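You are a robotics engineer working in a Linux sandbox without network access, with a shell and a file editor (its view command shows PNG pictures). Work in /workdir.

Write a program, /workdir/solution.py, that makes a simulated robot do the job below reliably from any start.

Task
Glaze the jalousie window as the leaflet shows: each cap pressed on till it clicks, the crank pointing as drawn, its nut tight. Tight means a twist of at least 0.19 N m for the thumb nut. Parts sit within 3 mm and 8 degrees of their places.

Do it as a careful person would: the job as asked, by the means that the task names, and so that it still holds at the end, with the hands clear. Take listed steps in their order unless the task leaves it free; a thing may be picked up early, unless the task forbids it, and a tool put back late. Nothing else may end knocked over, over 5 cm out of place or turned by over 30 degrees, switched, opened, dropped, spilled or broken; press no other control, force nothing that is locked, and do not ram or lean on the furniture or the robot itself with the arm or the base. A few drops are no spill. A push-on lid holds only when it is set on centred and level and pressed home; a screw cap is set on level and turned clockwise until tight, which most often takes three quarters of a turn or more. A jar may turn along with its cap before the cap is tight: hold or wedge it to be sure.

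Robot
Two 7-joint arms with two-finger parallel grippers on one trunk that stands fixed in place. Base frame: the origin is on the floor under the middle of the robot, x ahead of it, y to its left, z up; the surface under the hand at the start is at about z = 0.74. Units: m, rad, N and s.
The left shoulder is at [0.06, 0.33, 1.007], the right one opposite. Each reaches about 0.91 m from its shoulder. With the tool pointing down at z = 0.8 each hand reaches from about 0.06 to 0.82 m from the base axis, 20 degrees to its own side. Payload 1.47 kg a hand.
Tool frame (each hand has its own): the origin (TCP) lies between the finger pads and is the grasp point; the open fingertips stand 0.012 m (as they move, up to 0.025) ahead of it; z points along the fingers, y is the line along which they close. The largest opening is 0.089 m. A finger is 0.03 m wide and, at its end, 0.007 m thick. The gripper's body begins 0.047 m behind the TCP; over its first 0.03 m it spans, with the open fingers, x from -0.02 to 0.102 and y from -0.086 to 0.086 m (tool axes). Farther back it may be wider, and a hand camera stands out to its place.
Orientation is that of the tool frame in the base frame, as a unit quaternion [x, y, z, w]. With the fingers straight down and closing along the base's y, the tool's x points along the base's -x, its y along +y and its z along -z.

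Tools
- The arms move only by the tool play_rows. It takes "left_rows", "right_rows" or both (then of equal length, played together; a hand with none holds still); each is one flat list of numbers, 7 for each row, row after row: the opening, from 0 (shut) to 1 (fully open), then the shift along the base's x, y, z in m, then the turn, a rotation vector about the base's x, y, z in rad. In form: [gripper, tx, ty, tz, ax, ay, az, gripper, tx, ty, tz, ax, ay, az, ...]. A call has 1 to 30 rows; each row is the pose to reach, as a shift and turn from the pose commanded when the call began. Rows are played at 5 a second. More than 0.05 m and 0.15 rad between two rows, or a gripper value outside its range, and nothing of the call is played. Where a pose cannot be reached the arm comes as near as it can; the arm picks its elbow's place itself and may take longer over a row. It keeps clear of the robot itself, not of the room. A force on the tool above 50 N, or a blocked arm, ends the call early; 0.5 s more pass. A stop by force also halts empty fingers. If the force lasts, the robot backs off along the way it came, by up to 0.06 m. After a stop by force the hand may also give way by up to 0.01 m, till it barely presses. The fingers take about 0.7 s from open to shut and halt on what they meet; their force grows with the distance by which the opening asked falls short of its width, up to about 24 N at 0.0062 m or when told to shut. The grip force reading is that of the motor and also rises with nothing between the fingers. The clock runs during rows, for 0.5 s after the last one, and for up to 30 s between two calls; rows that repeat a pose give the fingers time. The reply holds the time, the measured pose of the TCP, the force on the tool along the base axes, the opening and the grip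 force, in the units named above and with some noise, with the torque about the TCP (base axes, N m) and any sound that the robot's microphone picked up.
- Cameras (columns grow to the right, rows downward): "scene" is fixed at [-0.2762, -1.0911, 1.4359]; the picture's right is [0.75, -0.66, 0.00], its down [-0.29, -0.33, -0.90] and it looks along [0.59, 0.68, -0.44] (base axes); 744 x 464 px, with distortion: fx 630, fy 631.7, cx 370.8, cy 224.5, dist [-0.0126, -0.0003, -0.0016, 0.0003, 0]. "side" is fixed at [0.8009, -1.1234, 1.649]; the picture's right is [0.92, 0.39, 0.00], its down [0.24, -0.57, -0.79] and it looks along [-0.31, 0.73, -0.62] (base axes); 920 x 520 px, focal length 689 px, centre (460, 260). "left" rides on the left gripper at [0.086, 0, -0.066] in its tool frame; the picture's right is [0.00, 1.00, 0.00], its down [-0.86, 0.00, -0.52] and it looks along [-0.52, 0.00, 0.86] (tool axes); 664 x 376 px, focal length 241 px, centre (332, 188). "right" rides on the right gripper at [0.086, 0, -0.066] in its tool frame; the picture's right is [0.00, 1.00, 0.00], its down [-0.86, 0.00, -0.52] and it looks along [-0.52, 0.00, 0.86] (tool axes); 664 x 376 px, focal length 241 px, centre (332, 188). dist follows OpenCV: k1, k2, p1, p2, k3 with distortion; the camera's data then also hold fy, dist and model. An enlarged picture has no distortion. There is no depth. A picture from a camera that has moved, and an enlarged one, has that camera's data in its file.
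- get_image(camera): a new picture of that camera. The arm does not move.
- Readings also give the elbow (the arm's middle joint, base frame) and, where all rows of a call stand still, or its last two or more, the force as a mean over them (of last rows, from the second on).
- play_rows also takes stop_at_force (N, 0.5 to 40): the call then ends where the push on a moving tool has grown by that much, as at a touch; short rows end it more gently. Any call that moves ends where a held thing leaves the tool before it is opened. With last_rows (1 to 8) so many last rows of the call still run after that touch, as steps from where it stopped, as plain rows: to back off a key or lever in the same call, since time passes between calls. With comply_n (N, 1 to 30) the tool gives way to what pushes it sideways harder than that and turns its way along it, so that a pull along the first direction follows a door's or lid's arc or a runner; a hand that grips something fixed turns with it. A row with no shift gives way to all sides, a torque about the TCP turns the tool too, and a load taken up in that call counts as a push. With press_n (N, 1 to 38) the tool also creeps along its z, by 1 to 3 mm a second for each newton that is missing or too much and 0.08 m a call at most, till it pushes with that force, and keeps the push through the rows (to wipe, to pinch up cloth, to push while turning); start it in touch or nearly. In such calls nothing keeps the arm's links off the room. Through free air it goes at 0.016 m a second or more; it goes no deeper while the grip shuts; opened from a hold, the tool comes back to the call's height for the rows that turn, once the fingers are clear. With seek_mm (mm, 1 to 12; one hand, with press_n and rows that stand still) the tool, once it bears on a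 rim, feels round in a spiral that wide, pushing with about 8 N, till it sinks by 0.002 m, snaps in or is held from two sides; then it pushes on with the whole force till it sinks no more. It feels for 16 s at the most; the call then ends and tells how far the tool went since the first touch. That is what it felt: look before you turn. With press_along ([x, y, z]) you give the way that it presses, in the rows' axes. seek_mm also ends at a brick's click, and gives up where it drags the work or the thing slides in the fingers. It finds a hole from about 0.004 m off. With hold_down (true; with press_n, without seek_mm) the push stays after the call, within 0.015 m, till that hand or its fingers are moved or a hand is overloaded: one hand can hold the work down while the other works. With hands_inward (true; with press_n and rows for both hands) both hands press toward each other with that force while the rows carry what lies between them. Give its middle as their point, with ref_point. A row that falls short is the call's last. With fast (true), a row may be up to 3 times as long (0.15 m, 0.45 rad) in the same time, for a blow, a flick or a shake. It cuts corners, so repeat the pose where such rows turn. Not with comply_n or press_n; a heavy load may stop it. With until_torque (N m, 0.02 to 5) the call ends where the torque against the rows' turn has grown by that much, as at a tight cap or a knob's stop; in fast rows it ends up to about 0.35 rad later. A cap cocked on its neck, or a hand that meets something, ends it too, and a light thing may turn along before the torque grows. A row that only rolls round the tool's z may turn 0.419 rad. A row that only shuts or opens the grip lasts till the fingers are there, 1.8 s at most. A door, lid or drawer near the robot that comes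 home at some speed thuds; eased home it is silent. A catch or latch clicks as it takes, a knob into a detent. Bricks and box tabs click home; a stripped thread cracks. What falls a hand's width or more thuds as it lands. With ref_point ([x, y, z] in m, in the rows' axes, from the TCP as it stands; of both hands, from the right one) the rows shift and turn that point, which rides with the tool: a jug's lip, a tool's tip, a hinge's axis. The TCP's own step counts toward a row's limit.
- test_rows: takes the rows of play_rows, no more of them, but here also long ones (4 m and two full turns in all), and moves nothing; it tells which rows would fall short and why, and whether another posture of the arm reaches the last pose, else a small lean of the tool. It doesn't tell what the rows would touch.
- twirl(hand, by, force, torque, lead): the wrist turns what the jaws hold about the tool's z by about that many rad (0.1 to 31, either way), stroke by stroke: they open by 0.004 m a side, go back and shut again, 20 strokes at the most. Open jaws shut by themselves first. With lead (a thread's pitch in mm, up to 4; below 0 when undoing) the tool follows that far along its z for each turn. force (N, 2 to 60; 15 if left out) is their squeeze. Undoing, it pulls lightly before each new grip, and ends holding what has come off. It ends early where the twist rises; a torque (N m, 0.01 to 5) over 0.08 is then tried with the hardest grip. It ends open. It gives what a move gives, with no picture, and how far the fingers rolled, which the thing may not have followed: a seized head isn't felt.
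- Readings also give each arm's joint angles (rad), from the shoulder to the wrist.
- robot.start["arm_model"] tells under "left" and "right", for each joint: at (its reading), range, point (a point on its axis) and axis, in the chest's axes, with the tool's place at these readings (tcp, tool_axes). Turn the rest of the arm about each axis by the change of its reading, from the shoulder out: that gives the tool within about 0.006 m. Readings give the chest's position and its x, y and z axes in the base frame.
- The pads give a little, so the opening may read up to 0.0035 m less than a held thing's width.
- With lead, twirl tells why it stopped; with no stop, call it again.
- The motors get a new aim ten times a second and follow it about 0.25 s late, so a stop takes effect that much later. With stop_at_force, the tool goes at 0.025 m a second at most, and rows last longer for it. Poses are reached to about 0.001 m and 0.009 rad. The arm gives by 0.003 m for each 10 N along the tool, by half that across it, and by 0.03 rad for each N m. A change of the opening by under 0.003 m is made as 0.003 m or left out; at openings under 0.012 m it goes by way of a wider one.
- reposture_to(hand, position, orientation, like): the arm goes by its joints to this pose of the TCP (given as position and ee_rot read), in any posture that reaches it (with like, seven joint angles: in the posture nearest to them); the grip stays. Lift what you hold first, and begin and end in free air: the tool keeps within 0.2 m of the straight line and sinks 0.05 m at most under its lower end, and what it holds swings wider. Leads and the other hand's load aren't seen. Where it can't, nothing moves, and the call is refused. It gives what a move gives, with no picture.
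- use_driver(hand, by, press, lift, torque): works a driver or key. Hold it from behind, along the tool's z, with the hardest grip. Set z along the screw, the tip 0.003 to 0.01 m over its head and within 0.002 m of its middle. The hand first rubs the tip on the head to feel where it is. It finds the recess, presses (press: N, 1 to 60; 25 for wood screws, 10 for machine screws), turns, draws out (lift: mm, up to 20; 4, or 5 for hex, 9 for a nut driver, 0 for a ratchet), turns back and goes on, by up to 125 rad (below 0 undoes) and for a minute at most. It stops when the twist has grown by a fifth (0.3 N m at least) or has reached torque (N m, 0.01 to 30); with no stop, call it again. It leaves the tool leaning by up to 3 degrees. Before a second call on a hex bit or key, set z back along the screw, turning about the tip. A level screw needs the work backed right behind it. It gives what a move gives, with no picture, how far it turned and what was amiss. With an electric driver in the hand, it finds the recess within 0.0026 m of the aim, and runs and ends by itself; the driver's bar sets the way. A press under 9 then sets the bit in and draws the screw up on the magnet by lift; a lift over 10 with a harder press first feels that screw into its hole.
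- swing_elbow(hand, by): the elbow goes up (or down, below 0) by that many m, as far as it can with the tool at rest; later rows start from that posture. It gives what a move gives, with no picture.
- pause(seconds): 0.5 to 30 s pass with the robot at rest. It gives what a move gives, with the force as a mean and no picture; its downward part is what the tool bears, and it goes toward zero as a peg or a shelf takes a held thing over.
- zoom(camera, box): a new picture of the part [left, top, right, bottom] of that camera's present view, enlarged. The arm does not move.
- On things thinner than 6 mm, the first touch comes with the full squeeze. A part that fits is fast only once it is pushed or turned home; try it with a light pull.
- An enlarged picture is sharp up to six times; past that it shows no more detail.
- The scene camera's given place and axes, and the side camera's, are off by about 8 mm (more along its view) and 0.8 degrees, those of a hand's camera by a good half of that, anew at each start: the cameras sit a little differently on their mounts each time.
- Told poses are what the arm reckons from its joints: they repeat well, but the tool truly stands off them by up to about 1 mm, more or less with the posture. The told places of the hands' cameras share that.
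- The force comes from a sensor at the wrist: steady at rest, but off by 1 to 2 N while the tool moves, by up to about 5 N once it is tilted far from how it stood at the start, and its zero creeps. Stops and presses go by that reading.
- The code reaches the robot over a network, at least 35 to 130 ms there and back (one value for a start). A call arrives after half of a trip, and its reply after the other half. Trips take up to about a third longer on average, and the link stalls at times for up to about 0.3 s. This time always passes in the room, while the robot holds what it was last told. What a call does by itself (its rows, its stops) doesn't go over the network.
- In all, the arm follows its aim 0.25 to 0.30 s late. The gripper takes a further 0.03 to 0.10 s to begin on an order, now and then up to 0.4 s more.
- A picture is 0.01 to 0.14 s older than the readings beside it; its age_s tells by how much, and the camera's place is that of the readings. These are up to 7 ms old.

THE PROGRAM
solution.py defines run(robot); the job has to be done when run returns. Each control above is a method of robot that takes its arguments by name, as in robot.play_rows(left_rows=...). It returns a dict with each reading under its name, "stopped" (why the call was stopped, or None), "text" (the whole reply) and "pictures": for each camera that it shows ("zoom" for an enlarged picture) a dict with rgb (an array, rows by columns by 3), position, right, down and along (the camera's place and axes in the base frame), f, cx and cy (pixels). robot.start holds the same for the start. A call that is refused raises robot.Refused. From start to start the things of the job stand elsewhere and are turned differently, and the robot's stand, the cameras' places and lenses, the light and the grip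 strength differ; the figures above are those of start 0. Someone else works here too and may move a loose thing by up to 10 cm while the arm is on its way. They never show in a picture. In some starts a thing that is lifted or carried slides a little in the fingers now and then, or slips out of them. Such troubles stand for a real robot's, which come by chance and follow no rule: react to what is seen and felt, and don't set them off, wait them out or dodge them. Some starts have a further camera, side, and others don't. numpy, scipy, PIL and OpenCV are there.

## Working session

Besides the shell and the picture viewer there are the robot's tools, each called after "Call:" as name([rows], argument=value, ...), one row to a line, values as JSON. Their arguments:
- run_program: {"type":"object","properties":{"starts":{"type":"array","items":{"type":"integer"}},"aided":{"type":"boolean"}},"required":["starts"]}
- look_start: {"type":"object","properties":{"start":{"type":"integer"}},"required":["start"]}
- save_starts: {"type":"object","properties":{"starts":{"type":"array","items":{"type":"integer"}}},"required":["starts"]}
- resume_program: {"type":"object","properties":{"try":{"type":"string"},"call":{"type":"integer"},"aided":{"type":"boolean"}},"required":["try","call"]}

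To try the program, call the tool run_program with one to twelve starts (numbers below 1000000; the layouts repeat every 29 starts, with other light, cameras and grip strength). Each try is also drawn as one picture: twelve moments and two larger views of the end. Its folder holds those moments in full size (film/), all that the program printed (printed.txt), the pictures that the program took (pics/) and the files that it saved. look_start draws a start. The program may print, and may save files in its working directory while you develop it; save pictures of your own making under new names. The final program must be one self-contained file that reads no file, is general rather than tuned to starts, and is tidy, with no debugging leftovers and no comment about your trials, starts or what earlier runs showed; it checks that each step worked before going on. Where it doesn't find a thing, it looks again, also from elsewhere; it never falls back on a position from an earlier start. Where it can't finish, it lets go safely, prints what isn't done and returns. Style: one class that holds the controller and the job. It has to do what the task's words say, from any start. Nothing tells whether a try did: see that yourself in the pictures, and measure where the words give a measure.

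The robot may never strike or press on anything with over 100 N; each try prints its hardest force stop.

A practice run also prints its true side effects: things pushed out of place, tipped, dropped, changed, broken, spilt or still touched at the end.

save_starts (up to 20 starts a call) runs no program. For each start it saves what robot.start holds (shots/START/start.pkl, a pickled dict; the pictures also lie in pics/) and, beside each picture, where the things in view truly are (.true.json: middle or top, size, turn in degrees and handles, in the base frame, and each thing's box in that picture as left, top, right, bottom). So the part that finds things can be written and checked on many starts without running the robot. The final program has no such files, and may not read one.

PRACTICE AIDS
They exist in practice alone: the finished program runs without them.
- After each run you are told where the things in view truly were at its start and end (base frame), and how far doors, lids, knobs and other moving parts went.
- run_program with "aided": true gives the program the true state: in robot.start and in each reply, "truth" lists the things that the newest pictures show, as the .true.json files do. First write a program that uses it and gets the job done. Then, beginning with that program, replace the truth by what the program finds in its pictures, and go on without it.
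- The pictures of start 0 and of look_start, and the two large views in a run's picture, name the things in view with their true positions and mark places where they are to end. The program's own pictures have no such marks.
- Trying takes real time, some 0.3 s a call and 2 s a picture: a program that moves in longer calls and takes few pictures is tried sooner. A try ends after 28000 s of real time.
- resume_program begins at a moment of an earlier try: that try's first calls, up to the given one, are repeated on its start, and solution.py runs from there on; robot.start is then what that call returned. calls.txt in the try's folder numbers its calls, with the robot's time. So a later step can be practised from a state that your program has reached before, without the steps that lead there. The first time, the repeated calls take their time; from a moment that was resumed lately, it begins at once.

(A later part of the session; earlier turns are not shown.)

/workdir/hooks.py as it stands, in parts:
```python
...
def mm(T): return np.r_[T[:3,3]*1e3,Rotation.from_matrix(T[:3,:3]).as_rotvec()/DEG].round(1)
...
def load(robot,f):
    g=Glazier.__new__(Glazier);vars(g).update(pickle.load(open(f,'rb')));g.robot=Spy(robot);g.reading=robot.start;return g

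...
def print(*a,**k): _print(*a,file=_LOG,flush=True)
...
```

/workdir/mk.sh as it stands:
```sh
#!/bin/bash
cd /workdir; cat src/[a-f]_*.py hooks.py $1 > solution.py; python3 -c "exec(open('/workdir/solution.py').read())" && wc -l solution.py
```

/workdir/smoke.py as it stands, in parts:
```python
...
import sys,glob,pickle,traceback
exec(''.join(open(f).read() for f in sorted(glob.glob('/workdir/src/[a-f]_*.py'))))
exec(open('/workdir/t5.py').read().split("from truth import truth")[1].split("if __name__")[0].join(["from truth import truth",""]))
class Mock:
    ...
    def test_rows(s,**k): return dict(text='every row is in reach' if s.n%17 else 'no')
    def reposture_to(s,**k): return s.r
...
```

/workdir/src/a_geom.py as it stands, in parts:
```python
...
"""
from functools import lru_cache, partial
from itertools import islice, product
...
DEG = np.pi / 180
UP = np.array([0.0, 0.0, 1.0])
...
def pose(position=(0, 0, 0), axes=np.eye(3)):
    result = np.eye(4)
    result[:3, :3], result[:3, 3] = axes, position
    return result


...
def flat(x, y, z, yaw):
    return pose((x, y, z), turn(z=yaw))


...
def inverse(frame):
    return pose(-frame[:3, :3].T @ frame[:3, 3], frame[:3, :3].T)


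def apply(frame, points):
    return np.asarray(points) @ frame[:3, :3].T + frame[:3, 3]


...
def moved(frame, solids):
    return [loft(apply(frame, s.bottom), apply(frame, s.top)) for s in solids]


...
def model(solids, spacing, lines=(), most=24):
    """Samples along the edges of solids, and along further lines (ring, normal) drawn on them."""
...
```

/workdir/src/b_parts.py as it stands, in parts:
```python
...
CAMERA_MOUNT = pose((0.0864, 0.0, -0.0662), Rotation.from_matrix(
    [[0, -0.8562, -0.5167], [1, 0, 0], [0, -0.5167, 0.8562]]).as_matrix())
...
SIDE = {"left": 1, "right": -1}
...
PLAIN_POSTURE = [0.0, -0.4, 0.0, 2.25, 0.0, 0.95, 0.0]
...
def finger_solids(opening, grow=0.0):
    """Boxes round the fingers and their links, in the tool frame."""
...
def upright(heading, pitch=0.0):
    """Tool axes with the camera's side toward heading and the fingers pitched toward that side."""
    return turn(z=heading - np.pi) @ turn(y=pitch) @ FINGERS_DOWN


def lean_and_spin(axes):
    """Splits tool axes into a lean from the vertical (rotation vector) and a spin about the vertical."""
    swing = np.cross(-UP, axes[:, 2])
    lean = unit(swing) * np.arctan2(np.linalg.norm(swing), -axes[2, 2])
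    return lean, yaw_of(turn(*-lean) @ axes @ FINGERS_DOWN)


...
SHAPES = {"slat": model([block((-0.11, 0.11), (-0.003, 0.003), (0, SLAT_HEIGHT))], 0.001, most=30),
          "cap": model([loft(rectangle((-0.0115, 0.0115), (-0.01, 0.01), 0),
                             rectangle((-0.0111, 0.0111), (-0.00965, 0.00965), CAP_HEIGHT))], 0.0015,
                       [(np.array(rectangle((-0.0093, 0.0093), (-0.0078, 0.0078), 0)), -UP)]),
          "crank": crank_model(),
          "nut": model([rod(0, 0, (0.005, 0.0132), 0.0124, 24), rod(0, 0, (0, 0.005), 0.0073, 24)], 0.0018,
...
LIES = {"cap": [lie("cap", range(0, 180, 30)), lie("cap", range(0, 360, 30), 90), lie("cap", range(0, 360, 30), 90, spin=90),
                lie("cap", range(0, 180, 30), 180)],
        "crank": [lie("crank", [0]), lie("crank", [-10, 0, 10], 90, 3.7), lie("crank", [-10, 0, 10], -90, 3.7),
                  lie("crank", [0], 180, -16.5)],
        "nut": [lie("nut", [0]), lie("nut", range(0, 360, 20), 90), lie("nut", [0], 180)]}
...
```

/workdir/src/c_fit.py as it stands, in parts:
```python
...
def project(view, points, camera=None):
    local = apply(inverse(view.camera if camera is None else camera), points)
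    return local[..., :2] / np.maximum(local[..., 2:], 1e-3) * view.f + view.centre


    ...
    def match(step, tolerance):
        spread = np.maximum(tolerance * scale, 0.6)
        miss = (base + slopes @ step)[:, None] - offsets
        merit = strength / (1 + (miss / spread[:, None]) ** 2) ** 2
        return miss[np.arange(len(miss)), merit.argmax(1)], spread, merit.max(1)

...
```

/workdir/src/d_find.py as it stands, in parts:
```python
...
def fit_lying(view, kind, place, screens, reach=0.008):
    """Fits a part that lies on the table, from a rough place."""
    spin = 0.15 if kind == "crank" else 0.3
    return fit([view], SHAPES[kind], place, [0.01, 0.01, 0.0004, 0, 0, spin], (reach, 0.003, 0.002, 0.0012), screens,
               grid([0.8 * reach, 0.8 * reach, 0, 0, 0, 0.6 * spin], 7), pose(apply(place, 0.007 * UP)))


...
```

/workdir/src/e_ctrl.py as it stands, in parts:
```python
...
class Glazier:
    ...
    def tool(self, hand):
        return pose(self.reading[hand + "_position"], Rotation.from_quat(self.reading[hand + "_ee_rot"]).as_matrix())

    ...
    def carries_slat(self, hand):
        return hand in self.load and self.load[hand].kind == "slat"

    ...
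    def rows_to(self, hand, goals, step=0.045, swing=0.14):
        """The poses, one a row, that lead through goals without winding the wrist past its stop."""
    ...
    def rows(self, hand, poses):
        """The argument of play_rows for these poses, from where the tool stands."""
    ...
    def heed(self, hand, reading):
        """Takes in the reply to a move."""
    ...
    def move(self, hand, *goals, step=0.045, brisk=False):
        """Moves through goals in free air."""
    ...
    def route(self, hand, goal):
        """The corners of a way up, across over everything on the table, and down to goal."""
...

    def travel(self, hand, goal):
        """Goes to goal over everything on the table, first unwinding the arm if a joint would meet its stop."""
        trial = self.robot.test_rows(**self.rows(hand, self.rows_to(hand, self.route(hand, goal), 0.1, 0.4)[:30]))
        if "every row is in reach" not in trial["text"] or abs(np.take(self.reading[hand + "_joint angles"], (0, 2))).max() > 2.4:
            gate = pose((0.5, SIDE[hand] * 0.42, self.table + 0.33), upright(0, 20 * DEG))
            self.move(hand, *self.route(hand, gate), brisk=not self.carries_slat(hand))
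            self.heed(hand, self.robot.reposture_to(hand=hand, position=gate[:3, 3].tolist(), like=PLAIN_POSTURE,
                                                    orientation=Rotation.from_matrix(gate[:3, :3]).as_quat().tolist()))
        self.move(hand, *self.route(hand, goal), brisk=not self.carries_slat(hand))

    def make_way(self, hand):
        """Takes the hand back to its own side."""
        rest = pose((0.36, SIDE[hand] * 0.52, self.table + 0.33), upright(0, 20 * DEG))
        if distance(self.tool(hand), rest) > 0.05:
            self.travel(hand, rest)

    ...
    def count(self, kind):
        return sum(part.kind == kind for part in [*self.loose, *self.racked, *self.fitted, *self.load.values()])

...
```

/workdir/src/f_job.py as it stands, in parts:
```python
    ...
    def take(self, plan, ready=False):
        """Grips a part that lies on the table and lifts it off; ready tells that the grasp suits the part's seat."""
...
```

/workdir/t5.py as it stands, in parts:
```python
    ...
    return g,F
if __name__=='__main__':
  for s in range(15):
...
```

Call:
run_program(starts=[33,35,37,40,41,43])

```text
start 33: the program ran to its end; ended at 739 s after 548 calls; force stops 0; side effects: none; picture: runs/034_start33/film.png
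truly, at the start (base frame, m): green slat middle [0.66, 0.47, 0.798], turned -93.0 degrees; green slat middle [0.656, 0.39, 0.798], turned -93.0 degrees; frosted slat middle [0.661, 0.51, 0.798], turned -93.0 degrees; frosted slat middle [0.658, 0.43, 0.798], turned -93.0 degrees; window crank middle [0.611, 0.045, 0.757], turned 28.0 degrees; clip cap middle [0.508, -0.305, 0.748], turned 171.0 degrees; clip cap middle [0.463, -0.381, 0.748], turned 136.0 degrees; clip cap middle [0.606, -0.18, 0.748], turned -83.0 degrees; clip cap middle [0.552, -0.081, 0.748], turned -101.0 degrees; clip cap middle [0.558, -0.239, 0.748], turned 145.0 degrees; clip cap middle [0.482, -0.172, 0.748], turned 81.0 degrees; clip cap middle [0.677, -0.358, 0.748], turned 73.0 degrees; clip cap middle [0.567, -0.468, 0.748], turned 87.0 degrees; thumb nut middle [0.666, -0.079, 0.747], turned 85.0 degrees
truly, at the end (base frame, m): green slat middle [0.565, 0.171, 0.804], turned -90.0 degrees; green slat middle [0.566, 0.26, 0.804], turned -90.0 degrees; frosted slat middle [0.566, -0.008, 0.804], turned -90.0 degrees; frosted slat middle [0.565, 0.081, 0.804], turned -90.0 degrees; window crank middle [0.522, -0.204, 0.757], turned 60.0 degrees; clip cap middle [0.459, 0.082, 0.863], turned 90.0 degrees; clip cap middle [0.671, 0.171, 0.863], turned -90.0 degrees; clip cap middle [0.459, 0.171, 0.863], turned -90.0 degrees; clip cap middle [0.459, 0.26, 0.863], turned -90.0 degrees; clip cap middle [0.671, 0.26, 0.863], turned 90.0 degrees; clip cap middle [0.671, -0.007, 0.863], turned 90.0 degrees; clip cap middle [0.671, 0.082, 0.863], turned 90.0 degrees; clip cap middle [0.459, -0.007, 0.863], turned 90.0 degrees; thumb nut middle [0.652, -0.166, 0.747], turned -178.0 degrees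; slat holder middle [0.658, 0.45, 0.76], turned -92.0 degrees
real 600

start 35: the program ran to its end; ended at 950 s after 658 calls; force stops 0; side effects: none; picture: runs/034_start35/film.png
truly, at the start (base frame, m): green slat middle [0.659, 0.412, 0.798], turned -90.0 degrees; green slat middle [0.659, 0.332, 0.798], turned -90.0 degrees; frosted slat middle [0.659, 0.452, 0.798], turned -90.0 degrees; frosted slat middle [0.659, 0.372, 0.798], turned -90.0 degrees; window crank middle [0.452, -0.218, 0.757], turned 65.0 degrees; clip cap middle [0.656, -0.036, 0.748], turned -32.0 degrees; clip cap middle [0.786, -0.052, 0.748], turned -145.0 degrees; clip cap middle [0.676, -0.318, 0.748], turned 118.0 degrees; clip cap middle [0.549, -0.059, 0.748], turned -111.0 degrees; clip cap middle [0.417, -0.336, 0.748], turned 146.0 degrees; clip cap middle [0.588, -0.207, 0.748], turned 168.0 degrees; clip cap middle [0.68, -0.193, 0.748], turned -92.0 degrees; clip cap middle [0.599, -0.113, 0.748], turned 36.0 degrees; thumb nut middle [0.74, -0.198, 0.747], turned 161.0 degrees
truly, at the end (base frame, m): green slat middle [0.565, 0.12, 0.804], turned -90.0 degrees; green slat middle [0.565, 0.209, 0.804], turned -90.0 degrees; frosted slat middle [0.565, -0.058, 0.804], turned -90.0 degrees; frosted slat middle [0.565, 0.031, 0.804], turned -90.0 degrees; window crank middle [0.485, -0.15, 0.813], turned -31.0 degrees; clip cap middle [0.459, 0.121, 0.863], turned -90.0 degrees; clip cap middle [0.671, 0.21, 0.863], turned 90.0 degrees; clip cap middle [0.459, 0.032, 0.863], turned 90.0 degrees; clip cap middle [0.459, 0.21, 0.863], turned -90.0 degrees; clip cap middle [0.671, 0.121, 0.863], turned 90.0 degrees; clip cap middle [0.671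, -0.057, 0.863], turned 90.0 degrees; clip cap middle [0.459, -0.057, 0.863], turned -90.0 degrees; clip cap middle [0.671, 0.032, 0.863], turned -91.0 degrees; thumb nut middle [0.46, -0.135, 0.815], turned 149.0 degrees
real 756

start 37: the program ran to its end; ended at 1097 s after 810 calls; force stops 0; side effects: none; picture: runs/034_start37/film.png
truly, at the start (base frame, m): green slat middle [0.469, 0.346, 0.798], turned -69.0 degrees; green slat middle [0.497, 0.271, 0.798], turned -69.0 degrees; frosted slat middle [0.455, 0.383, 0.798], turned -69.0 degrees; frosted slat middle [0.483, 0.309, 0.798], turned -69.0 degrees; window crank middle [0.532, -0.17, 0.757], turned -162.0 degrees; clip cap middle [0.572, -0.531, 0.748], turned -11.0 degrees; clip cap middle [0.756, -0.411, 0.748], turned -75.0 degrees; clip cap middle [0.607, -0.261, 0.748], turned -138.0 degrees; clip cap middle [0.3, -0.217, 0.748], turned 133.0 degrees; clip cap middle [0.506, -0.058, 0.748], turned -98.0 degrees; clip cap middle [0.436, -0.014, 0.748], turned -105.0 degrees; clip cap middle [0.468, -0.114, 0.748], turned -84.0 degrees; clip cap middle [0.548, -0.252, 0.748], turned -76.0 degrees; thumb nut middle [0.411, -0.092, 0.747], turned -179.0 degrees; slat holder middle [0.476, 0.327, 0.76], turned -69.0 degrees
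truly, at the end (base frame, m): green slat middle [0.466, 0.071, 0.804], turned -90.0 degrees; green slat middle [0.466, 0.16, 0.804], turned -90.0 degrees; frosted slat middle [0.465, -0.107, 0.804], turned -90.0 degrees; frosted slat middle [0.466, -0.018, 0.804], turned -90.0 degrees; window crank middle [0.385, -0.2, 0.813], turned -30.0 degrees; clip cap middle [0.571, 0.071, 0.863], turned 90.0 degrees; clip cap middle [0.571, 0.16, 0.863], turned -90.0 degrees; clip cap middle [0.359, -0.018, 0.863], turned -91.0 degrees; clip cap middle [0.359, 0.071, 0.863], turned -90.0 degrees; clip cap middle [0.359, -0.107, 0.863], turned 91.0 degrees; clip cap middle [0.571, -0.107, 0.863], turned -90.0 degrees; clip cap middle [0.571, -0.018, 0.863], turned -90.0 degrees; clip cap middle [0.359, 0.16, 0.863], turned -90.0 degrees; thumb nut middle [0.36, -0.185, 0.815], turned -168.0 degrees; slat holder middle [0.476, 0.328, 0.76], turned -70.0 degrees
real 913

start 40: the program ran to its end; ended at 465 s after 366 calls; force stops 0; side effects: jl cap1 is still touched; picture: runs/034_start40/film.png
truly, at the start (base frame, m): green slat middle [0.735, 0.32, 0.798], turned -64.0 degrees; green slat middle [0.771, 0.248, 0.798], turned -64.0 degrees; frosted slat middle [0.717, 0.355, 0.798], turned -64.0 degrees; frosted slat middle [0.753, 0.284, 0.798], turned -64.0 degrees; window crank middle [0.568, -0.039, 0.757], turned 50.0 degrees; clip cap middle [0.723, -0.354, 0.748], turned -137.0 degrees; clip cap middle [0.643, -0.093, 0.748], turned -113.0 degrees; clip cap middle [0.484, -0.298, 0.748], turned 179.0 degrees; clip cap middle [0.773, -0.243, 0.748], turned -110.0 degrees; clip cap middle [0.811, -0.102, 0.748], turned -21.0 degrees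; clip cap middle [0.664, -0.587, 0.748], turned 180.0 degrees; clip cap middle [0.693, -0.226, 0.748], turned -163.0 degrees; clip cap middle [0.641, -0.291, 0.748], turned 78.0 degrees; thumb nut middle [0.49, -0.513, 0.747], turned 95.0 degrees
truly, at the end (base frame, m): green slat middle [0.616, 0.021, 0.804], turned -90.0 degrees; green slat middle [0.615, 0.11, 0.804], turned -90.0 degrees; frosted slat middle [0.616, -0.158, 0.804], turned -90.0 degrees; frosted slat middle [0.615, -0.068, 0.804], turned -90.0 degrees; window crank middle [0.552, -0.357, 0.757], turned -30.0 degrees; clip cap middle [0.72, -0.338, 0.748], turned -128.0 degrees; clip cap middle [0.498, -0.419, 1.045], turned -91.0 degrees; clip cap middle [0.484, -0.298, 0.748], turned 179.0 degrees; clip cap middle [0.791, -0.277, 0.748], turned -111.0 degrees; clip cap middle [0.481, -0.378, 0.748], turned 4.0 degrees; clip cap middle [0.664, -0.587, 0.748], turned 180.0 degrees; clip cap middle [0.642, -0.356, 0.748], turned 120.0 degrees; clip cap middle [0.641, -0.291, 0.748], turned 78.0 degrees; thumb nut middle [0.49, -0.513, 0.747], turned 95.0 degrees
real 413

start 41: the program ran to its end; ended at 793 s after 601 calls; force stops 0; side effects: none; picture: runs/034_start41/film.png
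truly, at the start (base frame, m): green slat middle [0.472, 0.613, 0.798], turned -79.0 degrees; green slat middle [0.488, 0.534, 0.798], turned -79.0 degrees; frosted slat middle [0.464, 0.652, 0.798], turned -79.0 degrees; frosted slat middle [0.48, 0.573, 0.798], turned -79.0 degrees; window crank middle [0.542, -0.322, 0.757], turned -53.0 degrees; clip cap middle [0.59, 0.086, 0.748], turned -3.0 degrees; clip cap middle [0.514, -0.214, 0.748], turned -14.0 degrees; clip cap middle [0.48, -0.133, 0.748], turned -62.0 degrees; clip cap middle [0.509, 0.161, 0.748], turned 58.0 degrees; clip cap middle [0.54, -0.116, 0.748], turned 99.0 degrees; clip cap middle [0.677, 0.25, 0.748], turned 95.0 degrees; clip cap middle [0.514, 0.114, 0.748], turned -57.0 degrees; clip cap middle [0.745, -0.083, 0.748], turned 30.0 degrees; thumb nut middle [0.485, -0.019, 0.747], turned -12.0 degrees; slat holder middle [0.476, 0.593, 0.76], turned -79.0 degrees
truly, at the end (base frame, m): green slat middle [0.516, 0.321, 0.804], turned -90.0 degrees; green slat middle [0.516, 0.41, 0.804], turned -90.0 degrees; frosted slat middle [0.515, 0.143, 0.804], turned -90.0 degrees; frosted slat middle [0.515, 0.232, 0.804], turned -90.0 degrees; window crank middle [0.435, 0.05, 0.813], turned -31.0 degrees; clip cap middle [0.409, 0.321, 0.863], turned -90.0 degrees; clip cap middle [0.621, 0.321, 0.863], turned 89.0 degrees; clip cap middle [0.621, 0.41, 0.863], turned -90.0 degrees; clip cap middle [0.621, 0.143, 0.863], turned 90.0 degrees; clip cap middle [0.409, 0.232, 0.863], turned 91.0 degrees; clip cap middle [0.409, 0.41, 0.863], turned 89.0 degrees; clip cap middle [0.621, 0.232, 0.863], turned -91.0 degrees; clip cap middle [0.409, 0.143, 0.863], turned -90.0 degrees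; thumb nut middle [0.41, 0.065, 0.815], turned -32.0 degrees; slat holder middle [0.476, 0.593, 0.76], turned -79.0 degrees
real 676

start 43: the program ran to its end; ended at 765 s after 549 calls; force stops 0; side effects: none; picture: runs/034_start43/film.png
truly, at the start (base frame, m): green slat middle [0.698, 0.407, 0.798], turned -125.0 degrees; green slat middle [0.652, 0.342, 0.798], turned -125.0 degrees; frosted slat middle [0.721, 0.44, 0.798], turned -125.0 degrees; frosted slat middle [0.675, 0.375, 0.798], turned -125.0 degrees; window crank middle [0.792, -0.158, 0.757], turned 144.0 degrees; clip cap middle [0.65, -0.325, 0.748], turned 49.0 degrees; clip cap middle [0.706, -0.26, 0.748], turned -97.0 degrees; clip cap middle [0.765, -0.415, 0.748], turned -35.0 degrees; clip cap middle [0.513, -0.344, 0.748], turned -58.0 degrees; clip cap middle [0.585, 0.066, 0.748], turned -85.0 degrees; clip cap middle [0.695, -0.091, 0.748], turned 106.0 degrees; clip cap middle [0.659, -0.035, 0.748], turned 136.0 degrees; clip cap middle [0.555, -0.259, 0.748], turned -139.0 degrees; thumb nut middle [0.603, -0.138, 0.747], turned 70.0 degrees
truly, at the end (base frame, m): green slat middle [0.616, 0.121, 0.804], turned -90.0 degrees; green slat middle [0.616, 0.211, 0.804], turned -90.0 degrees; frosted slat middle [0.616, -0.057, 0.804], turned -90.0 degrees; frosted slat middle [0.615, 0.032, 0.804], turned -90.0 degrees; window crank middle [0.535, -0.15, 0.813], turned -30.0 degrees; clip cap middle [0.721, 0.032, 0.863], turned 90.0 degrees; clip cap middle [0.721, -0.057, 0.863], turned -90.0 degrees; clip cap middle [0.721, 0.121, 0.863], turned -90.0 degrees; clip cap middle [0.509, 0.121, 0.863], turned -91.0 degrees; clip cap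 middle [0.509, -0.057, 0.863], turned 90.0 degrees; clip cap middle [0.509, 0.032, 0.863], turned 90.0 degrees; clip cap middle [0.509, 0.21, 0.863], turned 90.0 degrees; clip cap middle [0.721, 0.21, 0.863], turned -90.0 degrees; thumb nut middle [0.51, -0.135, 0.815], turned 94.0 degrees
real 638
```

```bash
cd /workdir && sed -i 's/swing = np.cross(-UP, axes\[:, 2\])/swing = np.array([axes[1, 2], -axes[0, 2], 0.0])/' src/b_parts.py && grep -n "swing = np.array" src/*.py; W=220 ./sm 034
```

```text
src/b_parts.py:73:    swing = np.array([axes[1, 2], -axes[0, 2], 0.0])
### 034_start33  == the_crank: call 525 t=717 real=583
near cap 3: a cap is no longer where it lay
the crank: it found no way there; nothing moved
the crank: it found no way there; nothing moved
the crank: it found no way there; nothing moved
the crank: it found no way there; nothing moved
the crank: it found no way there; nothing moved
the crank: it found no way there; nothing moved
the crank: it found no way there; nothing moved
the crank: it found no way there; nothing moved
clearing the hands: it found no way there; nothing moved
clearing the hands: it found no way there; nothing moved
Not done: the crank, the thumb nut
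### 034_start35  == the_thumb_nut: call 655 t=944 real=753
clearing the frame: a cap is no longer where it lay
the thumb nut: the nut is not tight
The window is glazed.
### 034_start37  == the_thumb_nut: call 807 t=1091 real=910
clearing the frame: the fingers touched something on the way down to a nut
clearing the frame: a nut is no longer where it lay
slat 1: the slat does not sit in the fingers as it should
slat 1: the slat does not sit in the fingers as it should
slat 1: the slat does not sit in the fingers as it should
slat 1: the slat does not sit in the fingers as it should
The window is glazed.
### 034_start40  == far_cap_1: call 350 t=463 real=409
 [307] t=421.0 play_rows {'fast': True} STOP stopped in row 1 (right hand): the held thing left the tool []
far cap 1: the cap slipped from the fingers
far cap 1: it found no way there; nothing moved
far cap 1: it found no way there; nothing moved
far cap 1: it found no way there; nothing moved
far cap 1: it found no way there; nothing moved
far cap 1: it found no way there; nothing moved
far cap 1: it found no way there; nothing moved
far cap 1: it found no way there; nothing moved
clearing the hands: it found no way there; nothing moved
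clearing the hands: it found no way there; nothing moved
clearing the hands: it found no way there; nothing moved
Not done: far cap 1, far cap 2, far cap 3, far cap 4, near cap 1, near cap 2, near cap 3, near cap 4, the crank, the thumb nut
### 034_start41  == the_thumb_nut: call 598 t=787 real=673
clearing the frame: the fingers did not shut on the cap
near cap 3: the fingers did not shut on the cap
The window is glazed.
### 034_start43  == the_thumb_nut: call 546 t=758 real=635
The window is glazed.
```

```bash
cd /workdir && W=260 ./lg runs/034_start33 | sed -n '/== near_cap_4/,$p' | head -30; echo; W=260 ./lg runs/034_start40 | sed -n '/== slat_4/,$p' | head -40; tail -22 runs/034_start33/calls.txt | cut -c1-200
```

```text
== near_cap_4: call 501 t=693 real=562
 take [501] ready crank lie 0 skew 0 floor 2 at [506.4 -230.6 60.7] right cost 0.2 pitch 20 slide 0 w 24 open 38 head -119
 fit#181 [505] fit_lying m0.28 n193 d [-0.3 1.4 0.1 0. -0. -0. ]
 lifted t= 704.9 24.4 28.3 [0.4, -0.2, -1.4]
the crank: it found no way there; nothing moved
the crank: it found no way there; nothing moved
the crank: it found no way there; nothing moved
the crank: it found no way there; nothing moved
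the crank: it found no way there; nothing moved
the crank: it found no way there; nothing moved
the crank: it found no way there; nothing moved
the crank: it found no way there; nothing moved
== the_crank: call 525 t=717 real=583
clearing the hands: it found no way there; nothing moved
clearing the hands: it found no way there; nothing moved
 [532] REPOSTURE [-0.01, -0.374, -0.194, 2.229, -0.003, 0.935, -0.195]
Not done: the crank, the thumb nut

== slat_4: call 295 t=406 real=357
 take [295] ready cap lie 0 skew 0 floor 4 at [723.3 -355.4 133.1] right cost 0.6 pitch 30 slide 0 w 20 open 34 head -47
 fit#140 [300] fit_lying m0.51 n92 d [-0.9 3.4 0. 0. -0. 0.4]
 lifted t= 420.1 19.2 1.4 [-0.1, 0.2, -0.5]
 [307] t=421.0 {'fast': True} STOP stopped in row 1 (right hand): the held thing left the tool; the commanded pose is now the measured one []
far cap 1: the cap slipped from the fingers
 fit#141 [313] sight_frame m0.33 n779 d [-1.6 2. -2. -0.1 0.1 0. ]
 part#142 crank lie 0 [527.1 -344.3 739.3] yaw -29 0.5s
 part#143 nut lie 0 [492.5 -515.4 739.1] yaw 7 0.4s
 part#144 cap lie 0 [582.3 -318.3 739.1] yaw 90 0.8s
 part#145 cap lie 0 [643.4 -357.1 739.1] yaw 31 0.8s
 part#146 cap lie 0 [721.5 -338.5 739.1] yaw 142 0.9s
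 part#147 cap lie 3 [482. -380.4 756. ] yaw 94 0.9s
 part#148 cap lie 0 [792.6 -276.8 739.1] yaw -21 0.9s
 part#149 cap lie 3 [667.7 -587.3 755.8] yaw 90 0.9s
 fit#150 [324] sight_frame m0.44 n299 d [-3. 3.1 0.7 -0. 0. 0. ]
 part#151 cap lie 0 [642.2 -292. 739.1] yaw -11 0.8s
 fit#152 [328] sight_frame m0.42 n425 d [-2. 2.4 0.9 -0.1 0.1 0. ]
 part#153 cap lie 0 [484.1 -300.4 739.1] yaw 90 0.9s
 take [329] ready cap lie 0 skew 0 floor 4 at [582.3 -318.3 90.5] right cost 1.1 pitch 30 slide 4 w 20 open 34 head 90
 fit#154 [332] fit_lying m0.51 n92 d [-0.1 1.8 0.1 -0. -0. 0.2]
 lifted t= 453.6 19.9 28.1 [-0.3, 0.3, 0.1]
far cap 1: it found no way there; nothing moved
far cap 1: it found no way there; nothing moved
far cap 1: it found no way there; nothing moved
far cap 1: it found no way there; nothing moved
far cap 1: it found no way there; nothing moved
far cap 1: it found no way there; nothing moved
far cap 1: it found no way there; nothing moved
== far_cap_1: call 350 t=463 real=409
clearing the hands: it found no way there; nothing moved
clearing the hands: it found no way there; nothing moved
clearing the hands: it found no way there; nothing moved
Not done: far cap 1, far cap 2, far cap 3, far cap 4, near cap 1, near cap 2, near cap 3, near cap 4, the crank, the thumb nut
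517 712.6 s play_rows
518 712.9 s test_rows
519 713.8 s play_rows
520 714.1 s test_rows
521 715.0 s play_rows
522 715.3 s test_rows
523 716.2 s play_rows
524 716.5 s test_rows
525 717.3 s play_rows
526 717.6 s test_rows
527 718.5 s play_rows
528 718.8 s test_rows
529 719.7 s play_rows
530 720.0 s test_rows
531 720.8 s play_rows
532 727.0 s reposture_to
533 730.7 s play_rows
534 733.6 s play_rows
535 734.7 s play_rows
536 735.5 s play_rows
537 735.7 s test_rows
538 739.4 s play_rows
```

```bash
cd /workdir && cat > e12.py <<'E'
@guarded
def run(robot):
    import glob
    g=load(robot,'/workdir/runs/034_start40/slat_4.pkl');g.grip['right']=0;g.load['right']=Record(kind='cap',width=.02)
    print(robot.start['arm_model']['right']['range'] if 'arm_model' in robot.start else '')
    print(g.reading['right_joint angles'],mm(g.tool('right')))
    for x,y,z in((.5,-.42,.33),(.56,-.42,.33),(.62,-.42,.33),(.62,-.42,.4)):
        gate=pose((x,y,g.table+z),upright(0,20*DEG));g.move('right',gate);print(x,g.reading['right_joint angles'])
        try:
            g.reading=g.robot.reposture_to(hand='right',position=gate[:3,3].tolist(),like=PLAIN_POSTURE,orientation=Rotation.from_matrix(gate[:3,:3]).as_quat().tolist());print(g.reading['text'][:300]);break
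        except robot.Refused as e: print(e)
E
./mk.sh e12.py; python3 - <<'E'
import pickle
st=pickle.load(open('/workdir/shots/0/start.pkl','rb'));print(st['arm_model']['right']['range'])
E
grep -n "^33[3-9]\|^34[0-2]" runs/034_start40/calls.txt; grep -h REPOSTURE runs/034_*/log.txt | wc -l;  grep -h "test:" runs/034_*/log.txt | cut -c1-220 | head
```

```text
1789 solution.py
[[-3.05433, 3.05433], [-2.02458, 2.05949], [-3.05433, 3.05433], [-0.05236, 3.15905], [-3.05433, 3.05433], [-1.65806, 3.10669], [-3.05433, 3.05433]]
333:333 449.4 s play_rows
334:334 451.8 s play_rows
335:335 452.8 s play_rows
336:336 453.6 s play_rows
337:337 453.7 s test_rows
338:338 456.9 s play_rows
339:339 457.0 s test_rows
340:340 457.8 s play_rows
341:341 458.0 s test_rows
342:342 458.8 s play_rows
10
```

Call:
resume_program(try="034_start40", call=340)

```text
start 40: the program ran to its end; ended at 466 s after 6 calls; force stops 0; side effects: jl cap1 is still touched; picture: runs/035_start40/film.png
truly, at the start (base frame, m): green slat middle [0.735, 0.32, 0.798], turned -64.0 degrees; green slat middle [0.771, 0.248, 0.798], turned -64.0 degrees; frosted slat middle [0.717, 0.355, 0.798], turned -64.0 degrees; frosted slat middle [0.753, 0.284, 0.798], turned -64.0 degrees; window crank middle [0.568, -0.039, 0.757], turned 50.0 degrees; clip cap middle [0.723, -0.354, 0.748], turned -137.0 degrees; clip cap middle [0.643, -0.093, 0.748], turned -113.0 degrees; clip cap middle [0.484, -0.298, 0.748], turned 179.0 degrees; clip cap middle [0.773, -0.243, 0.748], turned -110.0 degrees; clip cap middle [0.811, -0.102, 0.748], turned -21.0 degrees; clip cap middle [0.664, -0.587, 0.748], turned 180.0 degrees; clip cap middle [0.693, -0.226, 0.748], turned -163.0 degrees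; clip cap middle [0.641, -0.291, 0.748], turned 78.0 degrees; thumb nut middle [0.49, -0.513, 0.747], turned 95.0 degrees
truly, at the end (base frame, m): green slat middle [0.616, 0.021, 0.804], turned -90.0 degrees; green slat middle [0.615, 0.11, 0.804], turned -90.0 degrees; frosted slat middle [0.616, -0.158, 0.804], turned -90.0 degrees; frosted slat middle [0.615, -0.068, 0.804], turned -90.0 degrees; window crank middle [0.552, -0.357, 0.757], turned -30.0 degrees; clip cap middle [0.72, -0.338, 0.748], turned -128.0 degrees; clip cap middle [0.618, -0.42, 1.049], turned -91.0 degrees; clip cap middle [0.484, -0.298, 0.748], turned 179.0 degrees; clip cap middle [0.791, -0.277, 0.748], turned -111.0 degrees; clip cap middle [0.481, -0.378, 0.748], turned 4.0 degrees; clip cap middle [0.664, -0.587, 0.748], turned 180.0 degrees; clip cap middle [0.642, -0.356, 0.748], turned 120.0 degrees; clip cap middle [0.641, -0.291, 0.748], turned 78.0 degrees; thumb nut middle [0.49, -0.513, 0.747], turned 95.0 degrees
real 299
```

```bash
cd /workdir && W=300 ./lg
```

```text
[[-3.05433, 3.05433], [-2.02458, 2.05949], [-3.05433, 3.05433], [-0.05236, 3.15905], [-3.05433, 3.05433], [-1.65806, 3.10669], [-3.05433, 3.05433]]
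[-2.571, 0.478, 2.468, 2.21, -0.311, 0.983, 0.042] [500.7 -420.5 1069.3 -177.1 0.7 -30.9]
0.5 [-2.573, 0.487, 2.475, 2.218, -0.325, 0.977, 0.042]
it found no way there; nothing moved
0.56 [-2.47, 0.246, 2.346, 2.042, -0.162, 0.934, -0.065]
it found no way there; nothing moved
0.62 [-2.395, -0.059, 2.187, 1.822, 0.15, 0.946, -0.267]
 [4] REPOSTURE [-0.209, 0.031, 0.03, 1.827, 0.075, 0.937, -0.213]
t: 465.7
left_position: [0.3607, 0.519, 1.0694]
left_ee_rot: [0.985, 0.002, 0.174, -0.001]
left_force: [0.0, 0.3, 0.3]
left_ft_torque: [-0.01, 0.03, 0.01]
left_grip_width: 0.0199
left_grasp_force: 0.1
left_joint angles: [0.079, -0.812, -0.55, 2.417, -0.29, 1.127, -0.302]
left_elbow: [-0.119, 0.3711,
```

```bash
cd /workdir && python3 - <<'E'
def sub(path,old,new):
    s=open(path).read();assert s.count(old)==1,(path,old,s.count(old));open(path,'w').write(s.replace(old,new))
def between(path,a,b,new):
    s=open(path).read();i=s.index(a);j=len(s) if b is None else s.index(b,i);open(path,'w').write(s[:i]+new+s[j:])
between('src/e_ctrl.py','    def travel(self','    def make_way','''    def unwind(self, hand):
        """Brings the arm back to its plain posture, at a pose where the upper arm stands about upright."""
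        for x in (0.61, 0.57, 0.65):
            gate = pose((x, SIDE[hand] * 0.42, self.table + 0.35), upright(0, 20 * DEG))
            self.move(hand, *self.route(hand, gate), brisk=not self.carries_slat(hand))
            with suppress(self.robot.Refused):
                self.heed(hand, self.robot.reposture_to(hand=hand, position=gate[:3, 3].tolist(), like=PLAIN_POSTURE,
                                                        orientation=Rotation.from_matrix(gate[:3, :3]).as_quat().tolist()))
                return

    def travel(self, hand, goal):
        """Goes to goal over everything on the table, first unwinding the arm if a joint would meet its stop."""
        trial = self.robot.test_rows(**self.rows(hand, self.rows_to(hand, self.route(hand, goal), 0.1, 0.4)[:30]))
        if "every row is in reach" not in trial["text"] or abs(np.take(self.reading[hand + "_joint angles"], (0, 2))).max() > 2.4:
            self.unwind(hand)
        self.move(hand, *self.route(hand, goal), brisk=not self.carries_slat(hand))

''')
sub('src/a_geom.py','from functools import','from contextlib import suppress\nfrom functools import')
E
cat off.py; grep -h "part#" runs/034_*/log.txt | awk '{print $2,$3,($3=="lie"?$4:"")}' | sort | uniq -c; grep  "part#.*lie [123]" runs/034_*/log.txt | cut -c1-100
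```

```text
import sys,os,pickle
os.chdir('/tmp');exec(open('/workdir/solution.py').read());os.chdir('/workdir')
print=_print
class R:
    Refused=RuntimeError
def state(f,start=0):
    r=R();r.start=pickle.load(open(f'/workdir/shots/{start}/start.pkl','rb'));return load(r,f)
    102 cap lie 0
     13 cap lie 1
      5 cap lie 2
     18 cap lie 3
      4 cap none 
     18 crank lie 0
      1 crank none 
     15 nut lie 0
      3 nut lie 2
runs/034_start33/log.txt:   part#28 cap lie 1 [ 593.9 -181.9  748.3] yaw 97 1.0s
runs/034_start33/log.txt:   part#29 cap lie 2 [ 506.2 -311.7  749.8] yaw 172 1.0s
runs/034_start33/log.txt:   part#30 cap lie 3 [ 566.6 -470.2  755.1] yaw -2 0.9s
runs/034_start33/log.txt:   part#161 cap lie 1 [ 471.6 -169.9  748.3] yaw 179 0.8s
runs/034_start33/log.txt:   part#169 cap lie 1 [ 471.7 -176.6  748.4] yaw -179 0.8s
runs/034_start33/log.txt:   part#172 cap lie 1 [ 471.7 -160.   748.3] yaw 0 0.9s
runs/034_start35/log.txt:   part#26 cap lie 1 [ 670.8 -309.9  749.9] yaw 29 1.0s
runs/034_start35/log.txt:   part#57 cap lie 3 [ 675.1 -318.   756.7] yaw 28 1.0s
runs/034_start35/log.txt:   part#185 cap lie 1 [ 530.5 -203.8  749.9] yaw -0 0.8s
runs/034_start37/log.txt:   part#23 nut lie 2 [411.9 -92.4 753. ] yaw -1 0.8s
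runs/034_start37/log.txt:   part#29 cap lie 3 [507.2 -58.  756.7] yaw 171 1.6s
runs/034_start37/log.txt:   part#30 cap lie 3 [ 608.8 -261.6  756.6] yaw 131 2.4s
runs/034_start37/log.txt:   part#34 cap lie 3 [ 302.4 -216.7  756.6] yaw 42 1.2s
runs/034_start37/log.txt:   part#62 nut lie 2 [412.1 -92.  753. ] yaw 1 0.5s
runs/034_start37/log.txt:   part#65 cap lie 1 [ 551.7 -260.   749.8] yaw -166 1.1s
runs/034_start37/log.txt:   part#68 cap lie 3 [ 609.1 -261.3  756.6] yaw 131 1.1s
runs/034_start37/log.txt:   part#86 nut lie 2 [400.8   4.  753. ] yaw -2 0.4s
runs/034_start37/log.txt:   part#90 cap lie 2 [ 538.3 -252.2  751.3] yaw 104 0.9s
runs/034_start37/log.txt:   part#92 cap lie 3 [ 609.7 -261.5  756.6] yaw 132 1.1s
runs/034_start37/log.txt:   part#141 cap lie 3 [ 492.6 -263.8  756.6] yaw 90 0.8s
runs/034_start37/log.txt:   part#145 cap lie 3 [ 609.1 -261.3  756.6] yaw 132 0.8s
runs/034_start37/log.txt:   part#150 cap lie 3 [ 302.3 -216.7  756.6] yaw 43 0.8s
runs/034_start37/log.txt:   part#261 cap lie 1 [ 391.5 -252.3  749.8] yaw 0 0.9s
runs/034_start37/log.txt:   part#272 cap lie 1 [ 552.2 -259.9  749.8] yaw -0 1.0s
runs/034_start40/log.txt:   part#27 cap lie 3 [ 666.  -589.   755.9] yaw 90 2.7s
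runs/034_start40/log.txt:   part#34 cap lie 1 [ 495.4 -300.1  749.1] yaw -91 1.1s
runs/034_start40/log.txt:   part#49 cap lie 2 [ 813.4 -130.1  750.6] yaw -165 0.9s
runs/034_start40/log.txt:   part#55 cap lie 3 [ 812.5 -137.5  756. ] yaw 105 1.2s
runs/034_start40/log.txt:   part#58 cap lie 3 [ 482.2 -379.6  756. ] yaw 95 1.0s
runs/034_start40/log.txt:   part#147 cap lie 3 [ 482.  -380.4  756. ] yaw 94 0.9s
runs/034_start40/log.txt:   part#149 cap lie 3 [ 667.7 -587.3  755.8] yaw 90 0.9s
runs/034_start41/log.txt:   part#29 cap lie 2 [498.9 167.7 751.4] yaw 58 1.4s
runs/034_start41/log.txt:   part#30 cap lie 3 [744.4 -83.8 756.7] yaw 120 2.5s
runs/034_start41/log.txt:   part#53 cap lie 2 [ 550.5 -109.8  751.4] yaw -81 1.0s
runs/034_start41/log.txt:   part#55 cap lie 1 [511.2 171.1 749.9] yaw -34 1.0s
runs/034_start41/log.txt:   part#57 cap lie 3 [744.4 -83.8 756.7] yaw 120 1.3s
runs/034_start43/log.txt:   part#21 cap lie 3 [585.6  64.2 756.5] yaw 6 2.6s
runs/034_start43/log.txt:   part#31 cap lie 1 [ 660.3 -238.5  749.7] yaw 150 0.9s
runs/034_start43/log.txt:   part#148 cap lie 1 [ 579.9 -228.1  749.7] yaw -180 0.8s
```

```bash
cd /workdir && cat > t11.py <<'E'
import glob,pickle,time,sys,re
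exec(''.join(open(f).read() for f in sorted(glob.glob('/workdir/src/[a-f]_*.py'))))
np.set_printoptions(precision=2,suppress=True,linewidth=200)
def undump(d,vs=None):
    rgb=cv2.imdecode(d['rgb'],1);tool=d['told']@inverse(CAMERA_MOUNT)
    return Record(rgb=rgb,smooth=cv2.GaussianBlur(np.sqrt(255.0*rgb.astype(np.float32)),(0,0),0.8),told=d['told'],camera=d['camera'],tool=tool,f=d['f'],centre=d['centre'],opening=d['opening'],screens=moved(tool,finger_solids(d['opening'],.003)) if vs is None else vs)
def crop(v,P,r=.025,n=160):
    c=project(v,P+.008*UP);s=r*v.f/apply(inverse(v.camera),P)[2]
    im=cv2.warpAffine(v.rgb,np.array([[n/2/s,0,n/2-c[0]*n/2/s],[0,n/2/s,n/2-c[1]*n/2/s]]),(n,n),flags=cv2.INTER_CUBIC)
    return (255*np.clip(im[...,::-1]/140.,0,1)**.7).astype('uint8').copy()
if __name__=='__main__':
    ims=[]
    for d,ns in (('034_start33',(28,29,30,161,169,172)),('034_start35',(26,57,185)),('034_start37',(23,29,30,34,65,90,261,272)),('034_start40',(27,34,49,58)),('034_start43',(21,31,148))):
        for n in ns:
            D=pickle.load(open(f'runs/{d}/fit/{n:03d}.pkl','rb'));v=undump(D['view']);im=crop(v,D['spots'][0][:3,3]);cv2.putText(im,f'{d[-2:]}#{n}',(2,12),0,.45,(255,0,0));ims.append(im)
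    for t,P in (('cap0',(.5,-.5)),('cap1',(.5,-.5)),('nut0',(.6,-.52)),('nut1',(.6,-.52))):
        for i in range(4):
            v=undump(pickle.load(open(f'runs/033_start38/{t}_{i}.pkl','rb')));im=crop(v,np.array([*P,.74]));cv2.putText(im,f'{t}_{i}',(2,12),0,.45,(255,0,0));ims.append(im)
    cv2.imwrite('v/a.png',np.vstack([np.hstack(ims[i*8:i*8+8]) for i in range(5)]))
E
rm -f v/a.png; python3 t11.py
```

```text
(no output)
```

View /workdir/v/a.png

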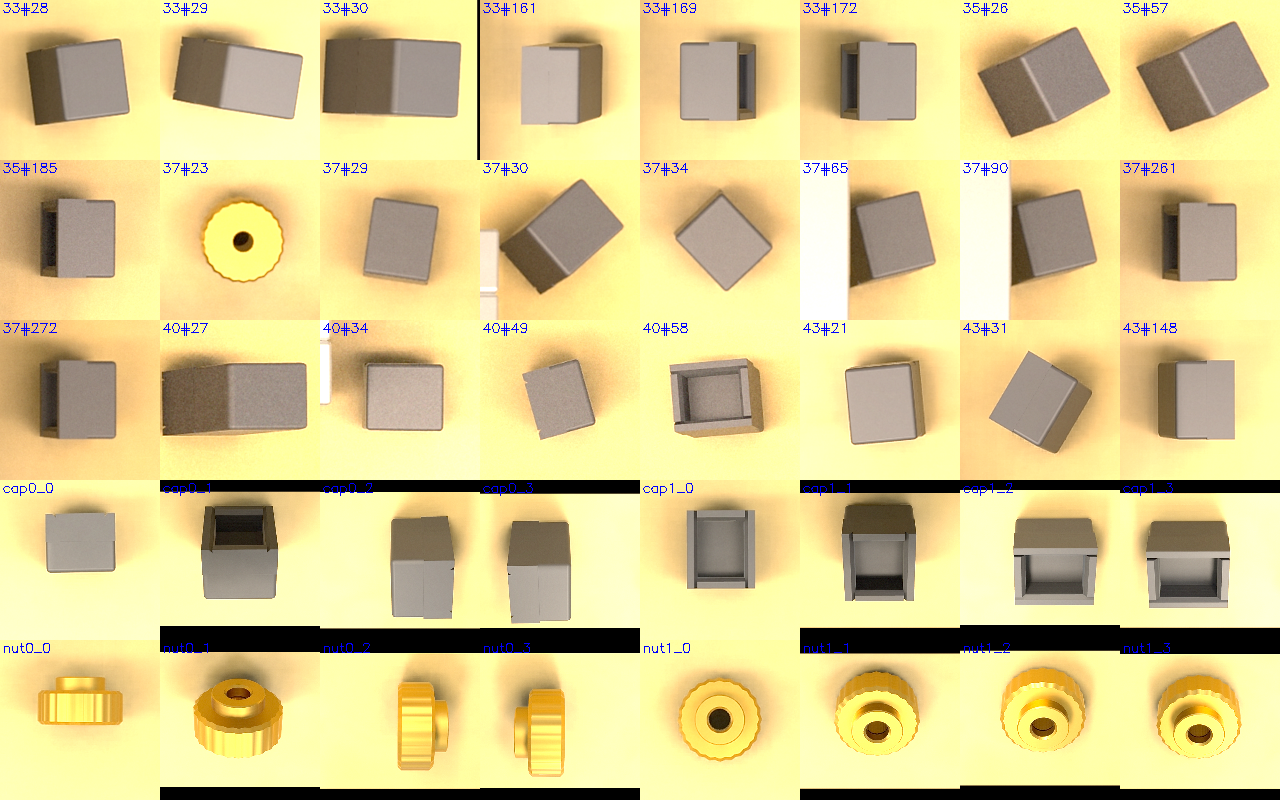

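```bash
cd /workdir && cat > t12.py <<'E'
exec(open('/workdir/t11.py').read().split("if __name__")[0])
def dataset():
    S=[]
    tipped={('33',161):'s',('33',169):'s',('33',172):'s',('35',185):'s',('37',261):'s',('37',272):'s',('40',49):'s',('40',55):'?',('40',58):'u',('40',147):'u',('43',148):'s',('37',141):'?'}
    for d in sorted(glob.glob('runs/034_*')):
        for l in open(d+'/log.txt'):
            m=re.match(r'\s+part#(\d+) (\w+) (lie (\d)|none)',l)
            if m:
                D=pickle.load(open(f'{d}/fit/{int(m[1]):03d}.pkl','rb'));k=(d[-2:],int(m[1]))
                S.append(Record(name=f'{k[0]}#{k[1]}',kind=m[2],view=undump(D['view'],D['vscreens']),spots=D['spots'],screens=D['screens'],label='n' if m[3]=='none' else tipped.get(k,'0')))
    for t,P,lab in (('cap0',(.5,-.5),'s'),('cap1',(.5,-.5),'u'),('nut0',(.6,-.52),'s'),('nut1',(.6,-.52),'u')):
        for i in range(4):
            v=undump(pickle.load(open(f'runs/033_start38/{t}_{i}.pkl','rb')));S.append(Record(name=f'{t}_{i}',kind=t[:3],view=v,spots=[flat(*P,.7395,0)],screens=[],label=lab))
    return S
def per_lie(s):
    out=[]
    for rest in LIES[s.kind]:
        out.append(max((fit_lying(s.view,s.kind,spot@flat(0,0,0,yaw)@rest.place,s.screens) for spot in s.spots for yaw in rest.yaws),key=lambda f:f.merit))
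    return out
if __name__=='__main__':
    SHAPES['cap']=model(SHAPES['cap'].solids,.0015)
    for s in dataset():
        if s.kind!='cap': continue
        m=[f.merit for f in per_lie(s)]
        if s.label!='0' or max(m[1:3])>max(m[0],m[3])-.05: print(s.name,s.label,np.array(m))
E
python3 t12.py
```

```text
33#24 0 [0.47 0.44 0.37 0.45]
33#29 0 [0.48 0.35 0.57 0.58]
33#161 s [0.32 0.55 0.36 0.28]
33#169 s [0.36 0.64 0.48 0.45]
33#172 s [0.36 0.65 0.47 0.38]
35#26 0 [0.38 0.42 0.24 0.45]
35#29 0 [0.52 0.53 0.41 0.54]
35#32 n [0.2  0.22 0.16 0.21]
35#33 n [0.14 0.17 0.18 0.14]
35#57 0 [0.38 0.42 0.26 0.45]
35#61 0 [0.51 0.4  0.47 0.5 ]
35#63 n [0.19 0.2  0.17 0.18]
35#64 n [0.15 0.17 0.16 0.16]
35#185 s [0.38 0.64 0.41 0.37]
37#28 0 [0.44 0.45 0.32 0.41]
37#65 0 [0.41 0.43 0.38 0.39]
37#90 0 [0.37 0.42 0.39 0.37]
37#141 ? [0.43 0.3  0.29 0.48]
37#144 0 [0.41 0.42 0.36 0.38]
37#261 s [0.34 0.58 0.45 0.37]
37#272 s [0.36 0.64 0.4  0.37]
40#49 s [0.33 0.43 0.56 0.4 ]
40#55 ? [0.31 0.52 0.52 0.6 ]
40#58 u [0.38 0.33 0.31 0.6 ]
40#147 u [0.34 0.32 0.25 0.55]
41#29 0 [0.38 0.51 0.51 0.52]
43#21 0 [0.44 0.47 0.36 0.49]
43#31 0 [0.39 0.55 0.39 0.41]
43#148 s [0.33 0.55 0.46 0.35]
cap0_0 s [0.37 0.43 0.61 0.41]
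cap0_1 s [0.27 0.42 0.61 0.39]
cap0_2 s [0.25 0.39 0.46 0.25]
cap0_3 s [0.27 0.39 0.49 0.28]
cap1_0 u [0.53 0.54 0.61 0.69]
cap1_1 u [0.44 0.54 0.38 0.55]
cap1_2 u [0.4  0.48 0.41 0.59]
cap1_3 u [0.4  0.48 0.4  0.63]
```

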